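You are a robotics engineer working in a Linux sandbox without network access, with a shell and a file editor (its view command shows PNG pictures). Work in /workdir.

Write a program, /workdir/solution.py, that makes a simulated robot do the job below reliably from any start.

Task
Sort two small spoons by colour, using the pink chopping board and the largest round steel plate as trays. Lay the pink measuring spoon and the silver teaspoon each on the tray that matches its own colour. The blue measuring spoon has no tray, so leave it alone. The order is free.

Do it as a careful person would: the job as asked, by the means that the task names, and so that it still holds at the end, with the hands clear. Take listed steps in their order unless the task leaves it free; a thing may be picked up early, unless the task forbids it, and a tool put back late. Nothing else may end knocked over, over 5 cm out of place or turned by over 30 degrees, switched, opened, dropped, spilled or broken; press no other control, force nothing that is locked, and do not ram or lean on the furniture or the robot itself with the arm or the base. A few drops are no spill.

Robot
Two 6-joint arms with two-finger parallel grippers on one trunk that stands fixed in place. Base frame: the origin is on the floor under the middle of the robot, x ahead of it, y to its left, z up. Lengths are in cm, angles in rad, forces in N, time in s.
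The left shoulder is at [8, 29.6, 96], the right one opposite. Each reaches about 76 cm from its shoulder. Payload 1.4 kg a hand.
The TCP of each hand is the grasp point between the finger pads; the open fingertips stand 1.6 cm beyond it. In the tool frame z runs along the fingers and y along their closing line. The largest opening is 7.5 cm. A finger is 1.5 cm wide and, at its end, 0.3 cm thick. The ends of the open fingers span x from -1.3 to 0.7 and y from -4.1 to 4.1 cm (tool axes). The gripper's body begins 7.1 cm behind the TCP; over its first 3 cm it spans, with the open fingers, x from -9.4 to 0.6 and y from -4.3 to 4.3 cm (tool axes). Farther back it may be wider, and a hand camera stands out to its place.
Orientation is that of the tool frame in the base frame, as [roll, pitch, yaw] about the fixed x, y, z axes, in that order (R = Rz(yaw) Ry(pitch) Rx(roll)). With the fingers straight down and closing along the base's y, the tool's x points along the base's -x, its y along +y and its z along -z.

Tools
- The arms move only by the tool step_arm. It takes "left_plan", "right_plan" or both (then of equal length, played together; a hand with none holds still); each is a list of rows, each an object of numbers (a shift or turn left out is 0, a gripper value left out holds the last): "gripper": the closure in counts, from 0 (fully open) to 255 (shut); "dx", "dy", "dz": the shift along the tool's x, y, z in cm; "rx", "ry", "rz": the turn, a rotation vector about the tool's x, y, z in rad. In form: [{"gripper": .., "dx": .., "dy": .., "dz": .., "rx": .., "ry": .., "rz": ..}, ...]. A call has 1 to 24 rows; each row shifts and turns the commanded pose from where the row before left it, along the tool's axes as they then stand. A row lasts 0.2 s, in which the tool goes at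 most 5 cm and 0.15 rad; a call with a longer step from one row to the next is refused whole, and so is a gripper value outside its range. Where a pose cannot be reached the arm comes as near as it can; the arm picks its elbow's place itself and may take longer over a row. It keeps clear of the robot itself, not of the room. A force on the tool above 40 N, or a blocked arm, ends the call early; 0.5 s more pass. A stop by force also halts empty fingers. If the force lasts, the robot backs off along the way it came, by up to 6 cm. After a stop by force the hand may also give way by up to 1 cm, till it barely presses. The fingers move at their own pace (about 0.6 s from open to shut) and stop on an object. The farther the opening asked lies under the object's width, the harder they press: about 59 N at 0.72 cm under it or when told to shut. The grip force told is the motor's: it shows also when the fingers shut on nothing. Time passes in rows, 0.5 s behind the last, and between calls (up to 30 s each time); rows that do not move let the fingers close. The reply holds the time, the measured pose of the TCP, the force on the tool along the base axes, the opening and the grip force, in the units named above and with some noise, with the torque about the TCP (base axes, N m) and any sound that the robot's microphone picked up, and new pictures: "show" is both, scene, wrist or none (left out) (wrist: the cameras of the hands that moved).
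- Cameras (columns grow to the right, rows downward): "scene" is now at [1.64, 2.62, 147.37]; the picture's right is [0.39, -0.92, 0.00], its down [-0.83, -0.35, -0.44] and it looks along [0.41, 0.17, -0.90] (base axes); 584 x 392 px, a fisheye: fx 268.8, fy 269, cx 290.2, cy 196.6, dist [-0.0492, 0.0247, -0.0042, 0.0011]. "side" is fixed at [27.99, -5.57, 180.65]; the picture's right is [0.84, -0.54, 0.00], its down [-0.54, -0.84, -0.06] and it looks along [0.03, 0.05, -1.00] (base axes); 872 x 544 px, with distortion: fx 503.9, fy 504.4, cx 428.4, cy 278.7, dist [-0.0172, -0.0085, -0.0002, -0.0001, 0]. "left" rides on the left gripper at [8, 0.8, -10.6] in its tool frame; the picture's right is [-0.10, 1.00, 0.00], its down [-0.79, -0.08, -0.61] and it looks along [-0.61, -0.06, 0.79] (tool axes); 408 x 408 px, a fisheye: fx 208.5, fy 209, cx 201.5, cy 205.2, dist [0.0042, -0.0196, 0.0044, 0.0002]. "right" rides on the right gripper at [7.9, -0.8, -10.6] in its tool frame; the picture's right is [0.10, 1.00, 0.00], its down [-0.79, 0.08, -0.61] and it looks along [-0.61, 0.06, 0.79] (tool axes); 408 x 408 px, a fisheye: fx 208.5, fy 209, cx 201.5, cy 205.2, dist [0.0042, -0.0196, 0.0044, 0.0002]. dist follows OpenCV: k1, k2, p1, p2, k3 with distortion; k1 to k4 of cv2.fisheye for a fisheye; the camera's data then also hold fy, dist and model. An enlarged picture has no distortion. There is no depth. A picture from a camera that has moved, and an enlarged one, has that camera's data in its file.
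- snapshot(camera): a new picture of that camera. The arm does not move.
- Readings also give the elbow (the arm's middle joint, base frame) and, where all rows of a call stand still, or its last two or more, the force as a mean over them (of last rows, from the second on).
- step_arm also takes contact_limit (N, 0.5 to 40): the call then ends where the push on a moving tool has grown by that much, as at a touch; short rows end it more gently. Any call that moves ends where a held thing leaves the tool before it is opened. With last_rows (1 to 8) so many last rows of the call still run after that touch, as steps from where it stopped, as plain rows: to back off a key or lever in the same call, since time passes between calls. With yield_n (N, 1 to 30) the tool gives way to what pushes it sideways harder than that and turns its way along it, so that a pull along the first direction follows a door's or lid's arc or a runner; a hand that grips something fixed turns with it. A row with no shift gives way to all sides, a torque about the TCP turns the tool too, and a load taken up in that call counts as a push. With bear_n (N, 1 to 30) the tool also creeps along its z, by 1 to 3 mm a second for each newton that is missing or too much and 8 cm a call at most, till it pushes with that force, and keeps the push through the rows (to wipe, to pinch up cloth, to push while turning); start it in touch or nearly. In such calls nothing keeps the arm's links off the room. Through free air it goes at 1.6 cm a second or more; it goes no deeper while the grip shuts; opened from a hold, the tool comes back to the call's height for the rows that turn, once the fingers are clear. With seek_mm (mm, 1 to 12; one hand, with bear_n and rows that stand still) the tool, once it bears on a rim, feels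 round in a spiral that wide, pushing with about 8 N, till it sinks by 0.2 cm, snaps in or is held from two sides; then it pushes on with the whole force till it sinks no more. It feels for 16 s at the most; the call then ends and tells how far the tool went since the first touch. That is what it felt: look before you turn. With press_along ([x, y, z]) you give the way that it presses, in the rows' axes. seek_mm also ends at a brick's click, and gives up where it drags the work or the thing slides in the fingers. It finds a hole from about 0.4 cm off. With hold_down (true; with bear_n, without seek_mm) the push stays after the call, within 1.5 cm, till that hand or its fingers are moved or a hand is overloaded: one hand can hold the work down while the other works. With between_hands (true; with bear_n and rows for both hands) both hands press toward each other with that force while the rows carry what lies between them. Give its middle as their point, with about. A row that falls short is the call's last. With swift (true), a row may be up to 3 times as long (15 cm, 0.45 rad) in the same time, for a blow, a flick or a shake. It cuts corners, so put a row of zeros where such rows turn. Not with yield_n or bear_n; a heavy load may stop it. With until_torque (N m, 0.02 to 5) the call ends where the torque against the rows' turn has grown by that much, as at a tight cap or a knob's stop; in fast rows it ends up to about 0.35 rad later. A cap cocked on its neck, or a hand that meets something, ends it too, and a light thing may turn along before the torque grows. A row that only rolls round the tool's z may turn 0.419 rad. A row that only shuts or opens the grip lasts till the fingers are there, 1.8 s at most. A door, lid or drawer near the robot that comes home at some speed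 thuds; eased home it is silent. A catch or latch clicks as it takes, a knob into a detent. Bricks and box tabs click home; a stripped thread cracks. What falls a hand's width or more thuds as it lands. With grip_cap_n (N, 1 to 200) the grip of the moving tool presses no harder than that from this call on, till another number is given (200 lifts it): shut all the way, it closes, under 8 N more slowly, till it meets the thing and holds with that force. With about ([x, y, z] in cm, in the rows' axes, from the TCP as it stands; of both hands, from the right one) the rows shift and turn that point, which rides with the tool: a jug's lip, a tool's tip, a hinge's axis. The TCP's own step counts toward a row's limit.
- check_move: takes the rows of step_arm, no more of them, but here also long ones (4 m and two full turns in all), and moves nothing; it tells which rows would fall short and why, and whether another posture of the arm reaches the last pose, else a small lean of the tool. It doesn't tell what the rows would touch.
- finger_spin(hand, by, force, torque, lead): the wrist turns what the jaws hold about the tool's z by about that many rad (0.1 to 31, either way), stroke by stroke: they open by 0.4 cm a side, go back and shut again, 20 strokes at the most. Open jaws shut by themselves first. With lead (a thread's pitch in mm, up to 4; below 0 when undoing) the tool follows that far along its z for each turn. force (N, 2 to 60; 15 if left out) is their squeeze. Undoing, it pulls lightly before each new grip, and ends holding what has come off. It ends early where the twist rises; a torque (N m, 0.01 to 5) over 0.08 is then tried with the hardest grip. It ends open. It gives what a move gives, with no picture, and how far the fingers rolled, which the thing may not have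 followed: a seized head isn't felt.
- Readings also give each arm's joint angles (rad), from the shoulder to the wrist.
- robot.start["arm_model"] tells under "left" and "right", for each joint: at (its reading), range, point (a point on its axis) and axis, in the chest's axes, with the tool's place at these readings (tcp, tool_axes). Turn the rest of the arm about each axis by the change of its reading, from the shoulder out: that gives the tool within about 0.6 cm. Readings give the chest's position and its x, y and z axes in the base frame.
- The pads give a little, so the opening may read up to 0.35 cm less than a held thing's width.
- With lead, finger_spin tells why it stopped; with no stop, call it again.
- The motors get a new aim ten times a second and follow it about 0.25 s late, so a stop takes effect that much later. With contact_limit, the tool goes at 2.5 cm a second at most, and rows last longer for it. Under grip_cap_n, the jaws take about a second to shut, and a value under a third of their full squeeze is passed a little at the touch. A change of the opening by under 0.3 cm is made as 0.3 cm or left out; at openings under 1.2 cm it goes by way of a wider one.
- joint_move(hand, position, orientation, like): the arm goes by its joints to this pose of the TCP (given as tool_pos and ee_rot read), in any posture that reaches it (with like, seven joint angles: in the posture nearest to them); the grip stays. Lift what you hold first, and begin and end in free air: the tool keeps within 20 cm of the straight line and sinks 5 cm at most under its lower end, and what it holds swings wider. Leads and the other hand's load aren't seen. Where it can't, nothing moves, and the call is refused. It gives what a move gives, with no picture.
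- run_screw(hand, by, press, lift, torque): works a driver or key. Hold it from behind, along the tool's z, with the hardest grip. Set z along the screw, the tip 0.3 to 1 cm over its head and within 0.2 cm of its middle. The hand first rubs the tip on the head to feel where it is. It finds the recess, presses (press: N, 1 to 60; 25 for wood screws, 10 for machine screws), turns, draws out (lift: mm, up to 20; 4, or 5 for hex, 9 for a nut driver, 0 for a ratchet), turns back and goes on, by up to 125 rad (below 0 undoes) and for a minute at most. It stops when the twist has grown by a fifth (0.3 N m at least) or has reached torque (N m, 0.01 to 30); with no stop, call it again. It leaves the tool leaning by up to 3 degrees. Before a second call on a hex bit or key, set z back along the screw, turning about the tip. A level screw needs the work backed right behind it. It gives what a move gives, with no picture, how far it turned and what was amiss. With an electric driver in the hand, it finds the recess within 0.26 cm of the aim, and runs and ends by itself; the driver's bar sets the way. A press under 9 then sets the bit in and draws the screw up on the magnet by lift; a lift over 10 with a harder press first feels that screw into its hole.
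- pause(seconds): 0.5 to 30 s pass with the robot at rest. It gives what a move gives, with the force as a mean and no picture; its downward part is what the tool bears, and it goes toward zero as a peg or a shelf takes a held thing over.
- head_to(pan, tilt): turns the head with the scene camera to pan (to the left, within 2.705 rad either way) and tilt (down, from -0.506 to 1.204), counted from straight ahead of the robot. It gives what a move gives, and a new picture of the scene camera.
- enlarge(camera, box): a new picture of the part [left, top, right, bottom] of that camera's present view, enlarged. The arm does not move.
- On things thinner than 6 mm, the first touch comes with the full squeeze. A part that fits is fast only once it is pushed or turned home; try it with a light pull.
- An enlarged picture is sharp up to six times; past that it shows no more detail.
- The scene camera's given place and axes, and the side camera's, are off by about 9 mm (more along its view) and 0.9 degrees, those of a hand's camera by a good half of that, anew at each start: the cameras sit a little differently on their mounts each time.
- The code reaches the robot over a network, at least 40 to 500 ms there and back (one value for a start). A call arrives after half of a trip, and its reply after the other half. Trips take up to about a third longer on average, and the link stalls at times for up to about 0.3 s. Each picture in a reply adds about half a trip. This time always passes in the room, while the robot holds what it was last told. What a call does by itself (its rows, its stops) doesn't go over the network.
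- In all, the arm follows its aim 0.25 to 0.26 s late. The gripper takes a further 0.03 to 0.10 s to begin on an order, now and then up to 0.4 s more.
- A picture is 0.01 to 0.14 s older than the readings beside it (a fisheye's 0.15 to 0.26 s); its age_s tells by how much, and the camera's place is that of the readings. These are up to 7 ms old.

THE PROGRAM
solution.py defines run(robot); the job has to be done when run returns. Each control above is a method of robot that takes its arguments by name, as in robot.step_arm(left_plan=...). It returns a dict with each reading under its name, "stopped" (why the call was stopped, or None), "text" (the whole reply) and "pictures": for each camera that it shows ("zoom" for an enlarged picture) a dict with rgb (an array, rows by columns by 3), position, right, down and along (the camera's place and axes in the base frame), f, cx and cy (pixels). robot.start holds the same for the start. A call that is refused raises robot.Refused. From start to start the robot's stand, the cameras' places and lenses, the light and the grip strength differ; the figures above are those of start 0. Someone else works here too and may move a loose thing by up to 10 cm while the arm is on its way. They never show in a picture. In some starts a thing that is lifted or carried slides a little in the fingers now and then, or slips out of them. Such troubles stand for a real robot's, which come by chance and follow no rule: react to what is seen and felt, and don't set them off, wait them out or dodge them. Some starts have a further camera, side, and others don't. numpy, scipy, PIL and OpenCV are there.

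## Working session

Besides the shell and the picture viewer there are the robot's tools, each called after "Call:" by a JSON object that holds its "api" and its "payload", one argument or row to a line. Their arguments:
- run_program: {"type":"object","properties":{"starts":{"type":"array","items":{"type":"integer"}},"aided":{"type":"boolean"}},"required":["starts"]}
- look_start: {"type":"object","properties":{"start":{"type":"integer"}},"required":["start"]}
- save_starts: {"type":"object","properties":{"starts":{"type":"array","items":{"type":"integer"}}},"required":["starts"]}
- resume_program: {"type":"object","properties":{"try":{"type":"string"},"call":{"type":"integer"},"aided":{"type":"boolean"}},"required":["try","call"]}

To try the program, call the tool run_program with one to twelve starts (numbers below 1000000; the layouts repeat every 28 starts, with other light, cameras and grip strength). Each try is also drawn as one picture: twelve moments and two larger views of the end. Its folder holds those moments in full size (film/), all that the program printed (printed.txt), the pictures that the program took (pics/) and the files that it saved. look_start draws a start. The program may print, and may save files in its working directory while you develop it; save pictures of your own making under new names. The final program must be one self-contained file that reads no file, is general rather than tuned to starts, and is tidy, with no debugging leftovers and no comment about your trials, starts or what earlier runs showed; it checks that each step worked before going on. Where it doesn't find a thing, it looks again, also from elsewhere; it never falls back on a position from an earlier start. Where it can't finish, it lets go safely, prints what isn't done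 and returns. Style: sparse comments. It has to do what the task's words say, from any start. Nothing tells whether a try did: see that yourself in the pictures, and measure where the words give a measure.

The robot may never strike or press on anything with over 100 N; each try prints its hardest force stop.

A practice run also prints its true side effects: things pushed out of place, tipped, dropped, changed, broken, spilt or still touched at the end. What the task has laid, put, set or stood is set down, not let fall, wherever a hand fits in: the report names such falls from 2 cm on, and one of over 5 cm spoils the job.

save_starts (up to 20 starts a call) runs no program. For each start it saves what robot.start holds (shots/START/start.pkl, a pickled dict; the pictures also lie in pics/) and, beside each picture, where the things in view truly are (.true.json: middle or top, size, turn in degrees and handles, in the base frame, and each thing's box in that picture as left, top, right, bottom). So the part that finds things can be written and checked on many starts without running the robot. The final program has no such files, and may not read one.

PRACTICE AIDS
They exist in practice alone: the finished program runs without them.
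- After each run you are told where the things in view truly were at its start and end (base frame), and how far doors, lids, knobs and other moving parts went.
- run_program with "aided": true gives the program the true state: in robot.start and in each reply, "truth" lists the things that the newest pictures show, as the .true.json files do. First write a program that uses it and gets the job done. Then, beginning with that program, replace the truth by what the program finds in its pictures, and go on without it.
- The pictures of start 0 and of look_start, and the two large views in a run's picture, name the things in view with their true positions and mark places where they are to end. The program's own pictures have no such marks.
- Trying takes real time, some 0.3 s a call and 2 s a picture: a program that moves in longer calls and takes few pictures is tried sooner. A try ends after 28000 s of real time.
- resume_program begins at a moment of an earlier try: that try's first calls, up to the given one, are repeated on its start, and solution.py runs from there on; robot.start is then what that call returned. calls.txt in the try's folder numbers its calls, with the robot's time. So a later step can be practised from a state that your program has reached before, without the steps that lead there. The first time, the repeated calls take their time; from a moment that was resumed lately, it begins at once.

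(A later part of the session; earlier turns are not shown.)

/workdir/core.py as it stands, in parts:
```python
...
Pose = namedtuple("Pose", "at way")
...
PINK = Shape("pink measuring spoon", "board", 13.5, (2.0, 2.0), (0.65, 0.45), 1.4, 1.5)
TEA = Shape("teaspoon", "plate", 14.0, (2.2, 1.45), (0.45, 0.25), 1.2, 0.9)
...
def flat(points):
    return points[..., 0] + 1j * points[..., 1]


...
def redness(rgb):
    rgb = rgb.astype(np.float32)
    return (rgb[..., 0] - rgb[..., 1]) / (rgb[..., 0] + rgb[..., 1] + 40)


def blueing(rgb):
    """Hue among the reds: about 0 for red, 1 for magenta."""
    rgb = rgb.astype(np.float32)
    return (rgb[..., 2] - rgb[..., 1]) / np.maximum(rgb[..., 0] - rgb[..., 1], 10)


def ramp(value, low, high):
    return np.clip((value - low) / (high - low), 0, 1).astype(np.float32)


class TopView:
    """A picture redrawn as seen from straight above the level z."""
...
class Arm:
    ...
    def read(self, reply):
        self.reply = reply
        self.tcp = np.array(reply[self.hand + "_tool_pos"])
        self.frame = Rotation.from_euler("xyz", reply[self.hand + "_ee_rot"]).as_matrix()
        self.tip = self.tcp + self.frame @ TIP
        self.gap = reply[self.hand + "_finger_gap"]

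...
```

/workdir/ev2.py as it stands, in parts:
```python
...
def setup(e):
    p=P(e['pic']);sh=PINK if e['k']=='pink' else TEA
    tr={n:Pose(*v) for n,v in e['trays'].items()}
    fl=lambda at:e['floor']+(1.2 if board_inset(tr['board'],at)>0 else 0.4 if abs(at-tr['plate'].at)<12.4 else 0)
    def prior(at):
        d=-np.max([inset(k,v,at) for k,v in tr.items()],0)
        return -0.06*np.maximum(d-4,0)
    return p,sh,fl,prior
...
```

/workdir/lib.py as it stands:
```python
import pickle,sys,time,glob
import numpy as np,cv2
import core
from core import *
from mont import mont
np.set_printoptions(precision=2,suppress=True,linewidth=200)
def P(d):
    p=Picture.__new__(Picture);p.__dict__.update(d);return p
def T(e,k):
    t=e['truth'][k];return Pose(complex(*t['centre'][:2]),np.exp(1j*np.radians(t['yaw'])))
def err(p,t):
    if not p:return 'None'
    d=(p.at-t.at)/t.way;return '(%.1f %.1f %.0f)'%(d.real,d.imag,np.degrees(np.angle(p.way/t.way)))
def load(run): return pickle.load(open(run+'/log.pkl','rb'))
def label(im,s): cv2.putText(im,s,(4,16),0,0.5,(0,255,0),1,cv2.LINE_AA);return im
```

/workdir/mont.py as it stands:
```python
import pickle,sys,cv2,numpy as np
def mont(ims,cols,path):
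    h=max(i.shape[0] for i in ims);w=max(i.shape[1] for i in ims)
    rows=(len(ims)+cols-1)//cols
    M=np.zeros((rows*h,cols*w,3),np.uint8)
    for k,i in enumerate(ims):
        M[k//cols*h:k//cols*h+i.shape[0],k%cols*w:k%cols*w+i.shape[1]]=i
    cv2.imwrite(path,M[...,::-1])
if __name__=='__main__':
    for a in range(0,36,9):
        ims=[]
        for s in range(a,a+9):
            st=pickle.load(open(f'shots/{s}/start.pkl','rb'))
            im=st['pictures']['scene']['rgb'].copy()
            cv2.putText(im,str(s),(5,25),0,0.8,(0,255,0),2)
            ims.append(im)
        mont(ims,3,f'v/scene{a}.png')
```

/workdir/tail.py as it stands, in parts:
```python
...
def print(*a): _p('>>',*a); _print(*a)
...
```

View /workdir/v/b.png

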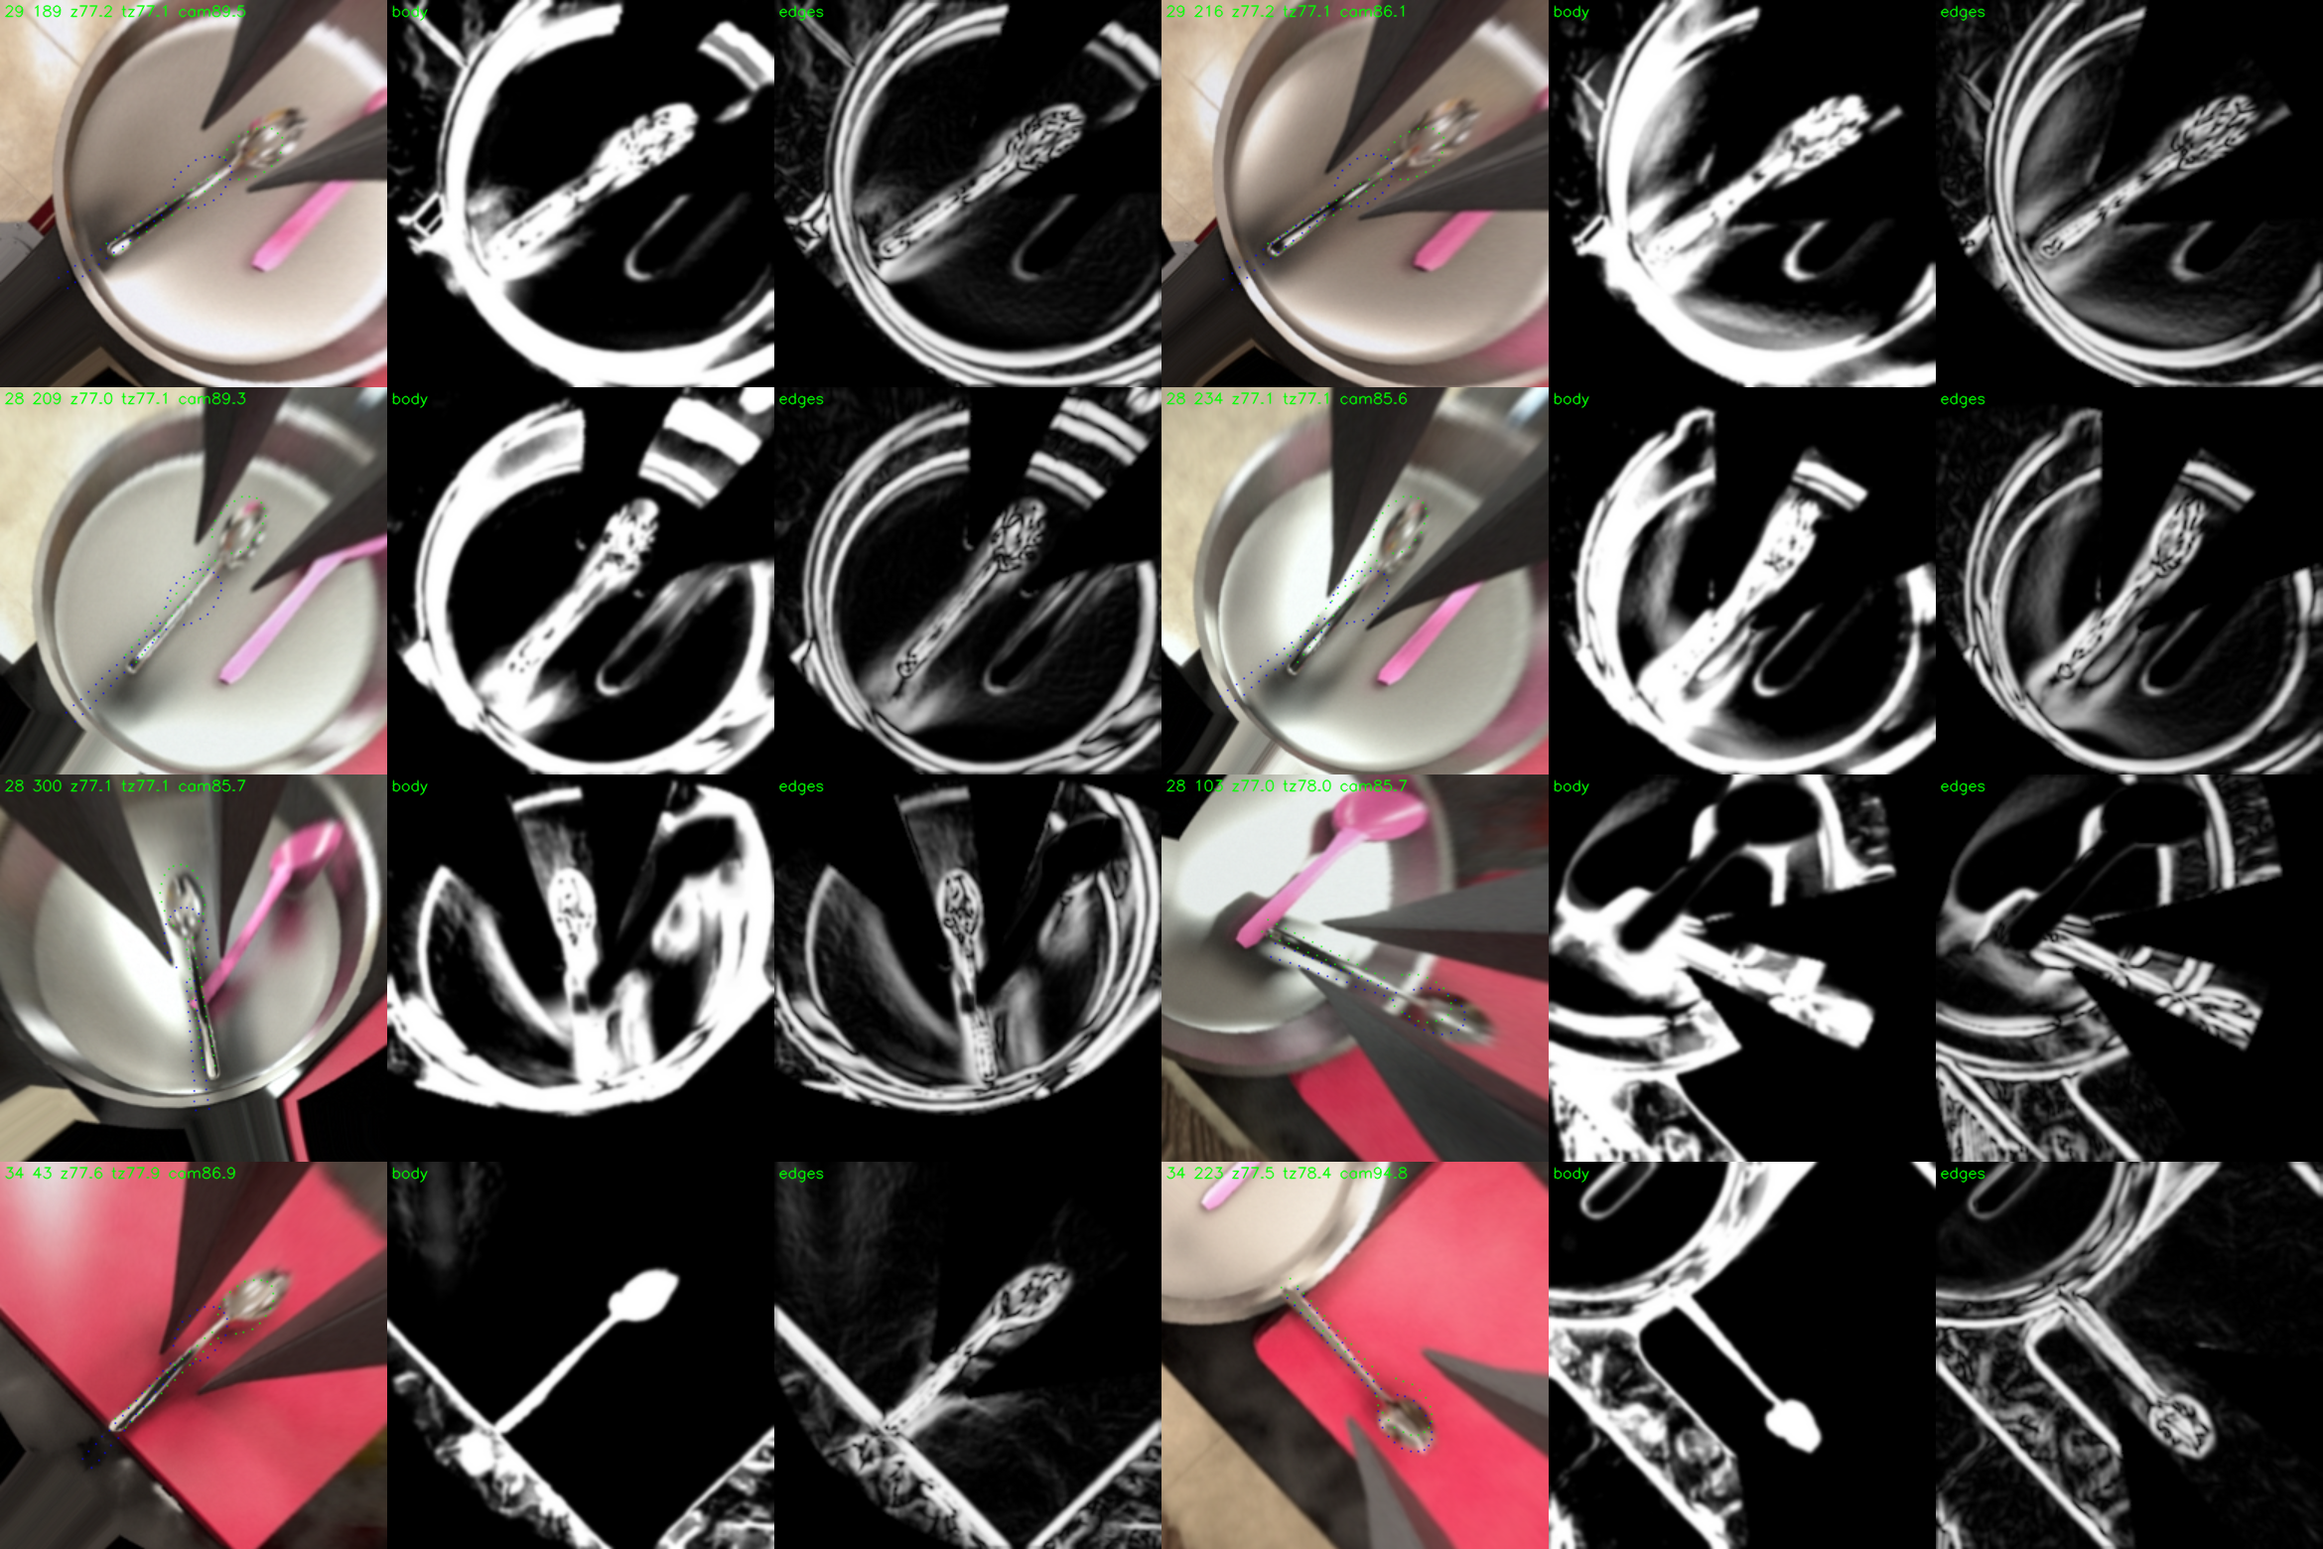

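```bash
cd /workdir && cat > mkset.py <<'E'
from lib import *
from ev2 import setup
# one flat list of teaspoon / pink samples with the old result
import os
S=[]
for f in sorted(glob.glob('data/*.pkl')):
    for i,e in enumerate(pickle.load(open(f,'rb'))):
        p,sh,fl,prior=setup(e);t=T(e,e['k']);o=Pose(*e['out'][0]) if e['out'][0] else None
        d=(o.at-t.at)/t.way if o else 99
        tr=e['truth'][e['k']]
        r=abs(t.at-complex(*e['truth']['plate']['centre'][:2])) if 'plate' in e['truth'] else 99
        S.append(dict(f=f[5:-4],i=i,t=e['t'],k=e['k'],zoom=p.fisheye is None,score=e['out'][1],d=d,r=r,h=e['tip'][2]-fl(t.at),dist=abs(flat(e['tip'])-t.at),tilt=tr['tilt'],shape=p.rgb.shape))
pickle.dump(S,open('set.pkl','wb'))
for s in S:
    if s['zoom'] and (s['score']<0.4 or abs(s['d'])>5):print(s['f'],s['i'],round(s['t']),s['k'],'%.2f'%s['score'],np.round(s['d'],1),'r %.1f'%s['r'],s['tilt'],s['shape'])
E
python3 mkset.py
```

```text
008_start0 21 511 tea 0.53 (0.1+14j) r 1.0 0 (584, 584, 3)
009_start10 5 93 tea 0.47 (5.8+38.4j) r 2.1 0 (584, 584, 3)
009_start10 9 159 tea 0.49 (-1+16.7j) r 2.3 5 (584, 584, 3)
009_start11 13 96 tea 0.51 (-4.5-17.3j) r 31.3 13 (584, 584, 3)
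009_start12 6 85 tea 0.49 (0.8+14j) r 0.6 13 (584, 584, 3)
009_start13 5 88 tea 0.48 (5.9+37j) r 1.3 0 (584, 584, 3)
009_start2 5 83 tea 0.49 (8.5+36.3j) r 1.6 18 (584, 584, 3)
009_start2 9 151 tea 0.50 (8.8+35.9j) r 1.7 18 (584, 584, 3)
009_start3 6 119 tea 0.50 (-2.4+14.5j) r 2.2 0 (584, 584, 3)
009_start6 5 91 tea 0.50 (-6.8-7.9j) r 3.0 13 (584, 584, 3)
010_start16 1 9 pink 0.28 (2.4-0.4j) r 5.3 20 (584, 584, 3)
010_start16 9 118 pink 0.27 (2.6-0.3j) r 5.0 20 (584, 584, 3)
010_start17 1 7 pink 0.36 (1.4+0.1j) r 5.2 20 (584, 584, 3)
010_start17 7 88 pink 0.35 (1.5+0j) r 5.2 20 (584, 584, 3)
010_start18 26 472 tea 0.27 0.7j r 11.7 15 (584, 584, 3)
010_start18 40 581 tea 0.28 (0.1+0.7j) r 11.7 15 (584, 584, 3)
010_start21 20 240 tea 0.34 (-0.3+1j) r 0.7 18 (584, 584, 3)
010_start21 33 354 tea 0.39 (-0.3+0.9j) r 0.9 18 (584, 584, 3)
011_start17 1 7 pink 0.35 (1.5+0j) r 5.2 20 (584, 584, 3)
011_start17 5 59 tea 0.23 (-15.8+29.8j) r 7.9 18 (584, 584, 3)
011_start17 9 101 tea 0.24 (-6.2+33.1j) r 7.4 18 (584, 584, 3)
011_start17 13 146 tea 0.37 (0.6+0.2j) r 15.6 18 (584, 584, 3)
011_start17 18 191 tea 0.25 (-4.3+28.2j) r 13.6 19 (584, 584, 3)
011_start17 37 441 tea 0.25 (0.5-0.4j) r 0.5 18 (584, 584, 3)
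011_start17 42 512 tea 0.31 (0.4-0.5j) r 0.4 18 (584, 584, 3)
011_start21 5 58 tea 0.20 (-4.2+33j) r 11.3 8 (584, 584, 3)
011_start21 9 103 tea 0.40 (-0.6+0.5j) r 13.6 15 (584, 584, 3)
011_start21 18 194 tea 0.22 (-3.1+6.9j) r 13.1 5 (584, 584, 3)
011_start21 23 234 tea 0.20 (-21.6+7.8j) r 12.2 13 (584, 584, 3)
011_start21 28 315 tea 0.23 (-28.8+22.5j) r 14.4 18 (584, 584, 3)
011_start21 33 358 tea 0.23 (-21.5+9.3j) r 14.1 18 (584, 584, 3)
011_start22 17 160 tea 0.22 (-14.4+26.4j) r 9.6 21 (584, 584, 3)
011_start22 21 202 tea 0.27 (-0.9-0.8j) r 12.2 16 (584, 584, 3)
011_start22 47 573 pink 0.21 (-0.5+2.5j) r 11.0 172 (584, 584, 3)
011_start23 5 63 tea 0.36 (-0.7+0j) r 6.9 13 (584, 584, 3)
011_start23 10 112 tea 0.22 (-20.2+26.3j) r 12.7 13 (584, 584, 3)
011_start23 15 163 tea 0.26 (-19.1+26.2j) r 16.7 18 (584, 584, 3)
011_start23 20 213 tea 0.26 (-5.7+32.9j) r 14.7 18 (584, 584, 3)
011_start23 28 342 tea 0.24 (-4.6+31.2j) r 15.8 13 (584, 584, 3)
011_start23 34 388 tea 0.26 (-10.5+29.4j) r 16.1 5 (584, 584, 3)
011_start24 5 57 tea 0.29 (0.8+4.1j) r 10.5 22 (584, 584, 3)
011_start24 10 101 tea 0.21 (-16.8+16.1j) r 10.0 13 (584, 584, 3)
011_start24 15 143 tea 0.19 (-18.8+32.9j) r 8.6 10 (584, 584, 3)
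011_start24 20 187 tea 0.21 (-11.3+30.7j) r 14.4 5 (584, 584, 3)
011_start25 7 83 tea 0.32 (1.2+1.7j) r 14.5 13 (584, 584, 3)
011_start25 12 140 tea 0.26 (-19.4+31.3j) r 6.5 176 (584, 584, 3)
011_start25 13 140 pink 0.35 (1.2+1.5j) r 4.0 20 (584, 584, 3)
011_start25 17 195 tea 0.25 (-5.2+32.9j) r 8.0 13 (584, 584, 3)
011_start25 21 241 tea 0.22 (-4.9+35.3j) r 7.7 18 (584, 584, 3)
011_start25 22 241 pink 0.34 (0.9+1.6j) r 4.1 20 (584, 584, 3)
011_start25 26 326 tea 0.36 (0.7+1.8j) r 2.6 18 (584, 584, 3)
011_start25 30 390 pink 0.37 (1.4+1.7j) r 12.7 20 (584, 584, 3)
011_start26 9 100 tea 0.32 (0.4+1.4j) r 13.2 20 (584, 584, 3)
011_start26 40 506 pink 0.20 (-16.9-51.3j) r 47.4 35 (584, 584, 3)
011_start26 44 549 pink 0.21 (5.1+55.4j) r 47.3 20 (584, 584, 3)
011_start27 7 78 tea 0.27 (-13.5+31.6j) r 7.4 18 (584, 584, 3)
011_start27 11 135 tea 0.27 (-27.2+14.6j) r 14.4 7 (584, 584, 3)
011_start27 15 190 tea 0.27 (-20.5+24.9j) r 13.1 18 (584, 584, 3)
011_start27 31 444 tea 0.38 (-0.2+0.7j) r 3.7 13 (584, 584, 3)
011_start27 38 592 pink 0.33 (2+4.5j) r 9.6 13 (584, 584, 3)
012_start14 22 271 tea 0.33 (0.9+1j) r 3.6 13 (584, 584, 3)
012_start29 7 83 tea 0.34 (1.9-0j) r 10.4 2 (584, 584, 3)
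012_start29 13 174 tea 0.37 (0.4+1.1j) r 3.2 0 (584, 584, 3)
012_start31 13 167 tea 0.40 (1.4+0j) r 7.2 10 (584, 584, 3)
012_start31 22 294 tea 0.25 (-36.6+7.5j) r 4.5 13 (584, 584, 3)
012_start31 26 346 tea 0.24 (-37.7+5.2j) r 4.4 13 (584, 584, 3)
012_start32 6 76 tea 0.37 (-0.3-0.5j) r 4.0 18 (584, 584, 3)
012_start32 15 222 tea 0.25 (-25.4-2.3j) r 17.0 17 (584, 584, 3)
012_start32 23 365 pink 0.37 (0.1-0.4j) r 4.2 20 (584, 584, 3)
012_start33 5 60 tea 0.34 (0.9-0.1j) r 11.8 5 (584, 584, 3)
012_start33 10 108 tea 0.32 (0.9-0.3j) r 10.8 4 (584, 584, 3)
012_start33 14 179 tea 0.35 (0.4+0.1j) r 3.4 0 (584, 584, 3)
012_start33 19 227 tea 0.30 (0.9+0.2j) r 4.5 18 (584, 584, 3)
012_start34 18 287 pink 0.36 (0.8+0.2j) r 5.2 20 (584, 584, 3)
```

```bash
cd /workdir && cat > an31.py <<'E'
from lib import *
from ev2 import setup
def feats(v,p,hp,noise):
    logs=np.log(p.rgb.astype(np.float32)+40)
    fine=cv2.GaussianBlur(logs,None,0.7)-cv2.GaussianBlur(logs,None,hp)
    f=cv2.remap(fine,v.pixels,None,cv2.INTER_LINEAR)
    sl=(cv2.Sobel(f,-1,1,0)+1j*cv2.Sobel(f,-1,0,1))/8
    E=ndimage.gaussian_filter((np.abs(sl)**2).mean(2),1.2);O=ndimage.gaussian_filter((sl**2).mean(2),1.2)
    s=E/(E+noise**2)*v.seen;o=O/(E+noise**2)*v.seen
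    iso=ndimage.gaussian_filter(s,4)-np.abs(ndimage.gaussian_filter(o,4))
    return s,o,iso
def col(o):
    h=np.stack([(np.angle(o)%(2*np.pi))/np.pi*90,np.full(o.shape,255),np.clip(np.abs(o),0,1)*255],-1).astype(np.uint8)
    return cv2.cvtColor(h,cv2.COLOR_HSV2RGB)
ims=[]
for a in sys.argv[1:]:
    run,ts=a.split(':');L=pickle.load(open('data/'+run+'.pkl','rb'))
    for t in ts.split(','):
        k='pink' if t[-1]=='p' else 'tea';t=float(t.rstrip('p'))
        e=min((e for e in L if e['k']==k),key=lambda e:abs(e['t']-t));p,sh,fl,prior=setup(e);tr=T(e,k)
        z=fl(tr.at)+sh.rise/2
        v=TopView(p,tr.at,13,z);v.seen*=v.sharpness>0.13
        s,o,iso=feats(v,p,2.0,0.008)
        g=lambda x:np.repeat((np.clip(x,0,1)*255).astype(np.uint8)[...,None],3,2)
        ims+=[label(cv2.resize(x,(330,330),interpolation=cv2.INTER_CUBIC),s) for x,s in ((v.rgb.copy(),'%s %.0f %.0f'%(run,e['t'],np.degrees(np.angle(tr.way)))),(col(o),'o'),(g(2*iso),'iso'))]
mont(ims,6,'v/b.png')
E
python3 an31.py 011_start17:59,191,441 011_start21:58,234 011_start23:112,213 011_start24:101,143 011_start25:195 012_start31:294 012_start32:222
```

```text
(no output)
```

View /workdir/v/b.png

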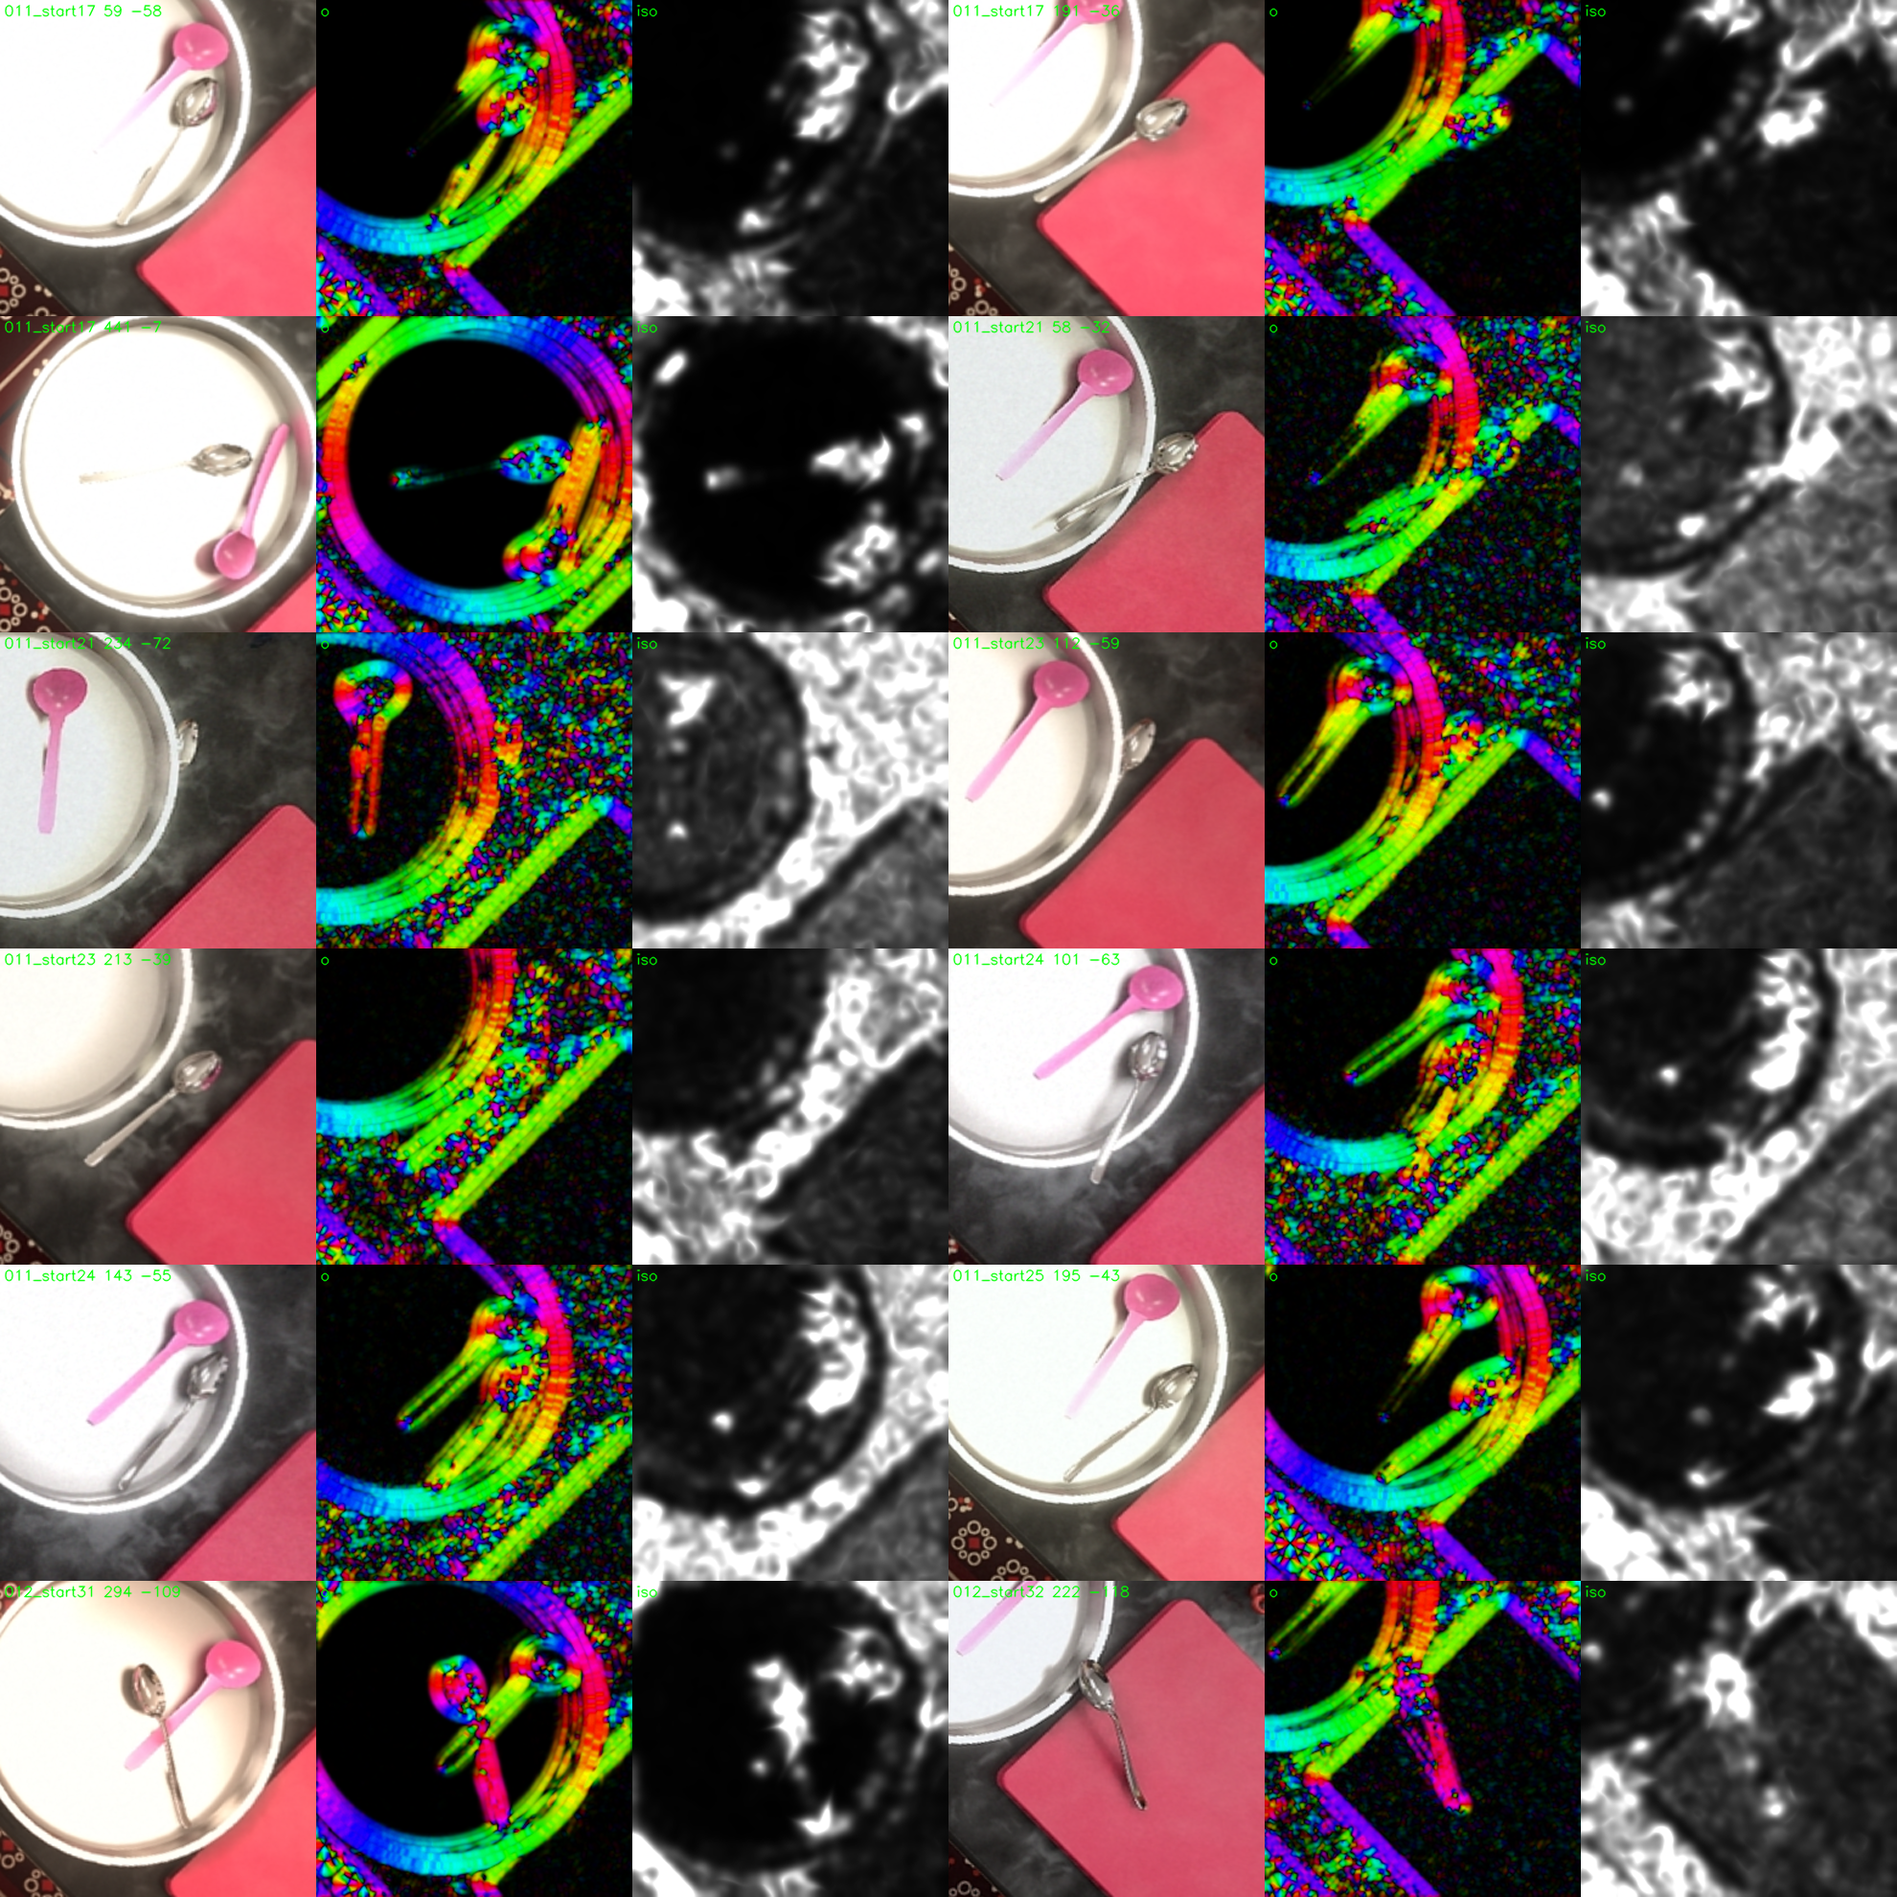

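```bash
cd /workdir && python3 - <<'E'
import re
s=open('an31.py').read()
a=s.index('def feats');b=s.index('def col')
s=s[:a]+'''def feats(v,p,hp,noise):
    g=p.rgb.astype(np.float32)
    fine=cv2.GaussianBlur(g,None,0.6)-cv2.GaussianBlur(g,None,hp)
    f=cv2.remap(fine,v.pixels,None,cv2.INTER_LINEAR)
    sl=(cv2.Sobel(f,-1,1,0)+1j*cv2.Sobel(f,-1,0,1))/8
    E=ndimage.gaussian_filter((np.abs(sl)**2).mean(2),1.0);O=ndimage.gaussian_filter((sl**2).mean(2),1.0)
    n=noise**2+6*np.percentile(E[v.seen>0],30)
    print('%.2f'%np.sqrt(n),end=' ')
    s=E/(E+n)*v.seen;o=O/(E+n)*v.seen
    iso=ndimage.gaussian_filter(s,4)-np.abs(ndimage.gaussian_filter(o,4))
    return s,o,iso
'''+s[b:]
s=s.replace('feats(v,p,2.0,0.008)','feats(v,p,1.5,1.0)')
open('an31.py','w').write(s)
E
python3 an31.py 011_start17:59,441 011_start21:58 011_start23:213 012_start29:189,216 012_start28:209,234,300,103 012_start34:43,223
```

```text
1.09 1.08 1.95 1.34 1.56 1.52 1.55 1.51 1.54 1.48 1.28 1.32 
```

View /workdir/v/b.png

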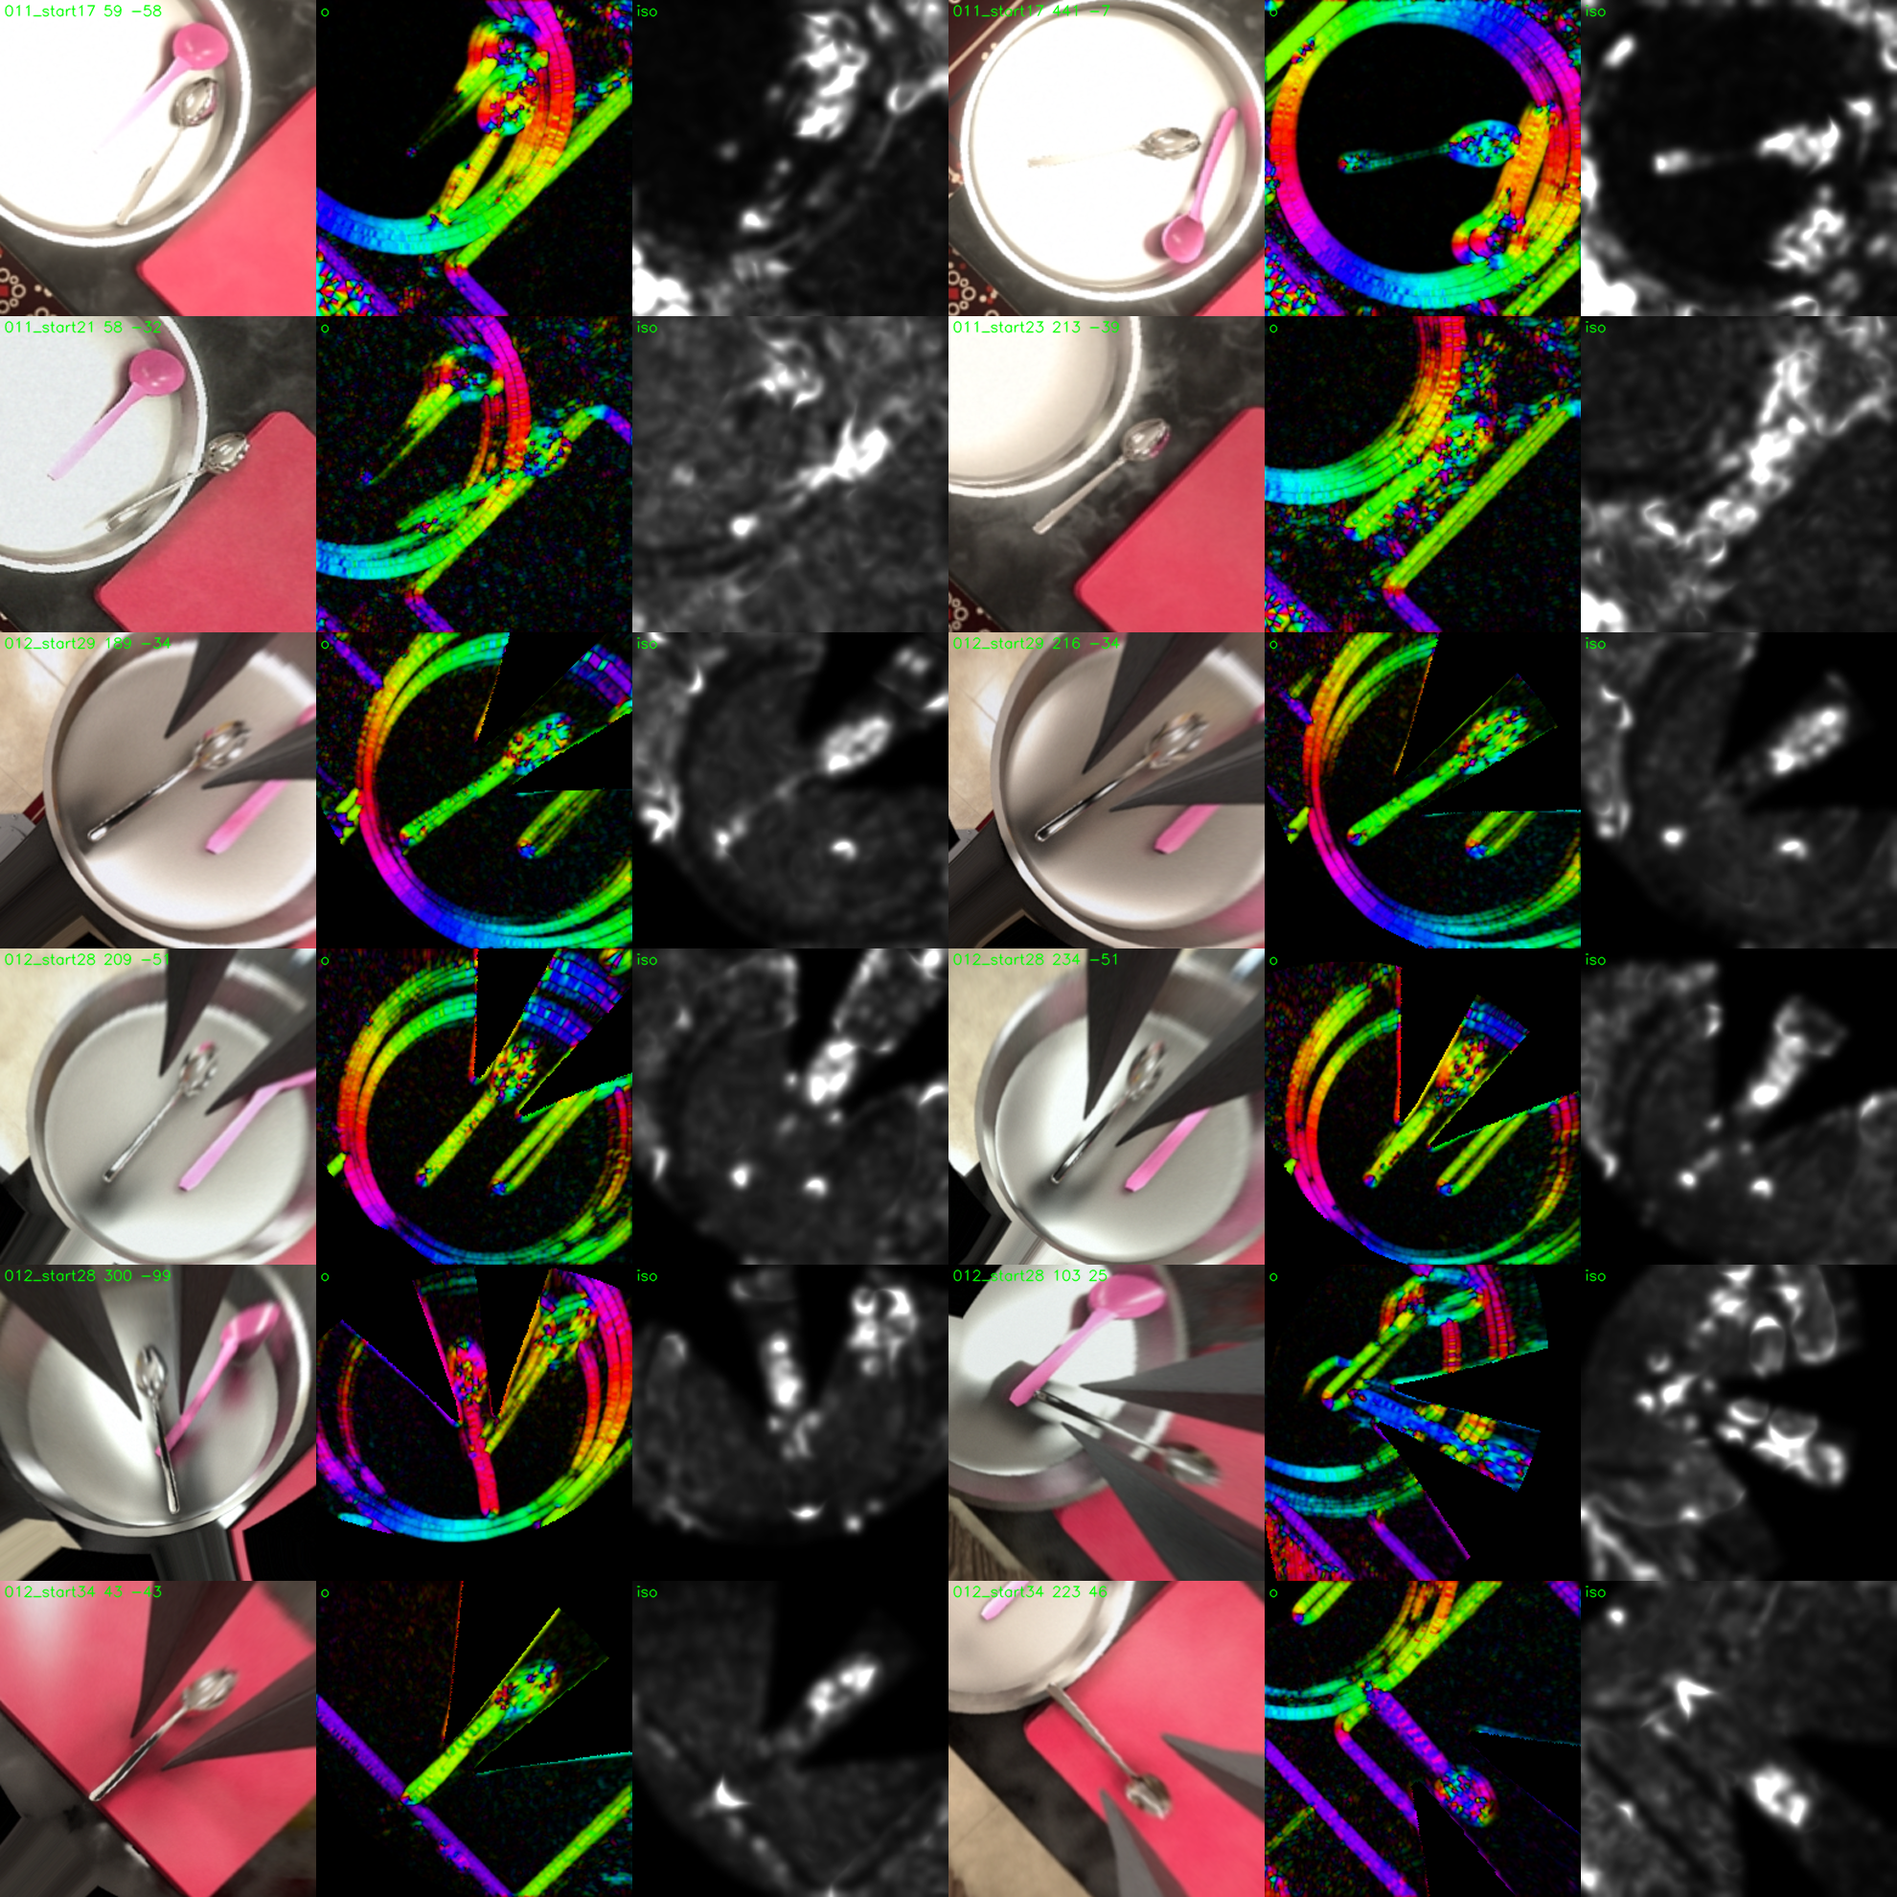

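```bash
cd /workdir && df -h . | tail -1 && python3 -c "import sklearn" ; cat > lin.py <<'E'
from lib import *
from ev2 import setup
import os
cv2.setNumThreads(1)
def layers_of(view,picture,hue):
    rgb=picture.rgb.astype(np.float32)
    fine=cv2.remap(cv2.GaussianBlur(rgb,None,0.6)-cv2.GaussianBlur(rgb,None,1.5),view.pixels,None,cv2.INTER_LINEAR)
    slope=(cv2.Sobel(fine,-1,1,0)+1j*cv2.Sobel(fine,-1,0,1))/8
    energy=ndimage.gaussian_filter((np.abs(slope)**2).mean(2),1)
    seen=cv2.remap(cv2.erode(picture.clear,np.ones((5,5),np.uint8)),view.pixels,None,cv2.INTER_NEAREST)*view.seen
    noise=1+6*np.percentile(energy[seen>0],30) if seen.any() else 1
    gain=seen/(energy+noise)
    lines=ndimage.gaussian_filter((slope**2).mean(2),1)*gain
    detail=energy*gain
    speckle=ndimage.gaussian_filter(detail,4)-np.abs(ndimage.gaussian_filter(lines,4))
    red=redness(view.rgb);bl=blueing(view.rgb)-hue
    pink=ramp(red,0.05,0.12)*ramp(bl,0.05,0.14)*ramp(view.rgb[...,0],80,130)
    m=view.rgb.astype(np.float32)
    tint=ramp((np.minimum(m[...,0],m[...,2])-m[...,1]),3,25)*ramp(bl,0.05,0.14)*ramp(view.rgb[...,0],80,130)
    board=ramp(red,0.2,0.32)*(1-pink)
    g=lambda x:ndimage.gaussian_filter(x*view.seen,1)
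    return dict(lines=lines,strength=np.abs(lines),detail=detail,speckle=2*speckle,pink=g(pink),tint=g(tint),board=g(board),dark=g(1-ramp(view.rgb.max(2),50,110)),hidden=1-g(seen))
def regions(shape):
    a,b=shape.bowl;end=-shape.length/2;mid=shape.length/2-a
    x=np.linspace(end+0.5,mid-a-0.5,12);half=np.linspace(*shape.handle,12)
    ang=np.linspace(-2.5,2.5,16);n=b*np.cos(ang)+1j*a*np.sin(ang);n/=np.abs(n)
    lip=a*np.cos(ang)+1j*b*np.sin(ang)
    two=lambda h:np.r_[x+1j*h,x-1j*h]
    R=dict(core=(x+0j,1j),sides=(two(half),1j),beside=(two(half+0.8),1j),tail=(end+np.array([0,.3+.2j,.3-.2j,.6]),1j),
      behind=((end-np.array([[.8],[1.4],[2.0]])+np.array([-.3j,0,.3j])).ravel(),1j),
      bowl=(mid+np.r_[0.7*lip,0.3*lip[::2]],1j),lip=(mid+lip,n),around=(mid+lip+0.9*n,n))
    return {k:(p,np.broadcast_to(n,p.shape)) for k,(p,n) in R.items()}
LAY=['lines','strength','detail','speckle','pink','tint','board','dark','hidden']
REG=list(regions(TEA))
NAMES=[(l,r) for l in LAY for r in REG]
class V:
    """a stored view at 0.2 cm cells"""
    def __init__(s,d): s.__dict__.update(d);s.L={k:(v[0].astype(np.float32)+1j*v[1].astype(np.float32) if k=='lines' else v.astype(np.float32)) for k,v in s.L.items()}
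    def sample(s,layer,at):
        c=(at-s.corner)/0.2
        return ndimage.map_coordinates(layer,[c.imag,c.real],order=1,mode='nearest')
def features(v,shape,ends,names=NAMES):
    span=(ends[:,1:]-ends[:,:1])/shape.length;way=span/np.abs(span);R=RG[shape];out=[];pts={}
    for l,r in names:
        p,n=R[r]
        if r not in pts:pts[r]=ends.mean(1,keepdims=True)+span*p.real+1j*way*p.imag
        x=v.sample(v.L[l],pts[r])
        out.append(((x/(n*way)**2).real if l=='lines' else x).mean(1))
    return np.array(out).T
RG={TEA:regions(TEA),PINK:regions(PINK)}
def store(f):
    out=[]
    for i,e in enumerate(pickle.load(open(f,'rb'))):
        p,sh,fl,prior=setup(e);t=T(e,e['k']);zoom=p.fisheye is None
        if not zoom and abs(flat(e['tip'])-t.at)>9:continue
        near=e['near'] if zoom else t.at
        if zoom and abs(t.at-near)>26:continue
        z=fl(near)+sh.rise/2
        view=TopView(p,near,37 if zoom else 20,z);view.seen*=view.sharpness>0.13
        L=layers_of(view,p,e['hue'])
        sm=lambda x:ndimage.gaussian_filter(x,0.6)[::2,::2].astype(np.float16)
        L={k:(np.array([sm(x.real),sm(x.imag)]) if k=='lines' else sm(x)) for k,x in L.items()}
        # where the true spoon shows in this view
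        tz=e['truth'][e['k']]['centre'][2];foot=flat(p.position);sc=(p.position[2]-z)/(p.position[2]-tz)
        o=Pose(*e['out'][0]) if e['out'][0] else None
        d=dict(L=L,corner=view.corner,near=near,true=Pose(foot+(t.at-foot)*sc,t.way),k=e['k'],zoom=zoom,f=f[5:-4],i=i,t=e['t'],h=e['tip'][2]-fl(t.at),tip=flat(e['tip']),rgb=view.rgb[::2,::2].copy(),prior=prior(view.places[::2,::2]).astype(np.float16),tilt=e['truth'][e['k']]['tilt'],old=e['out'][1])
        pickle.dump(d,open('views/%s_%s_%s_%03d.pkl'%(e['k'],'z' if zoom else 'h',f[5:-4],i),'wb'))
if __name__=='__main__':
    from multiprocessing import Pool
    os.makedirs('views',exist_ok=True)
    with Pool(2) as pool:pool.map(store,sorted(glob.glob('data/%s*.pkl'%(sys.argv[1] if len(sys.argv)>1 else ''))),1)
E
time python3 lin.py; du -sh views; ls views | cut -c1-6 | sort | uniq -c
```

```text
/dev/vda        252G  4.9G   77G   7% /
1.8G	views
    280 pink_h
    161 pink_z
    476 tea_h_
    181 tea_z_Traceback (most recent call last):
  File "<string>", line 1, in <module>
    import sklearn
ModuleNotFoundError: No module named 'sklearn'

real	0m53.907s
user	1m39.906s
sys	0m6.398s
```

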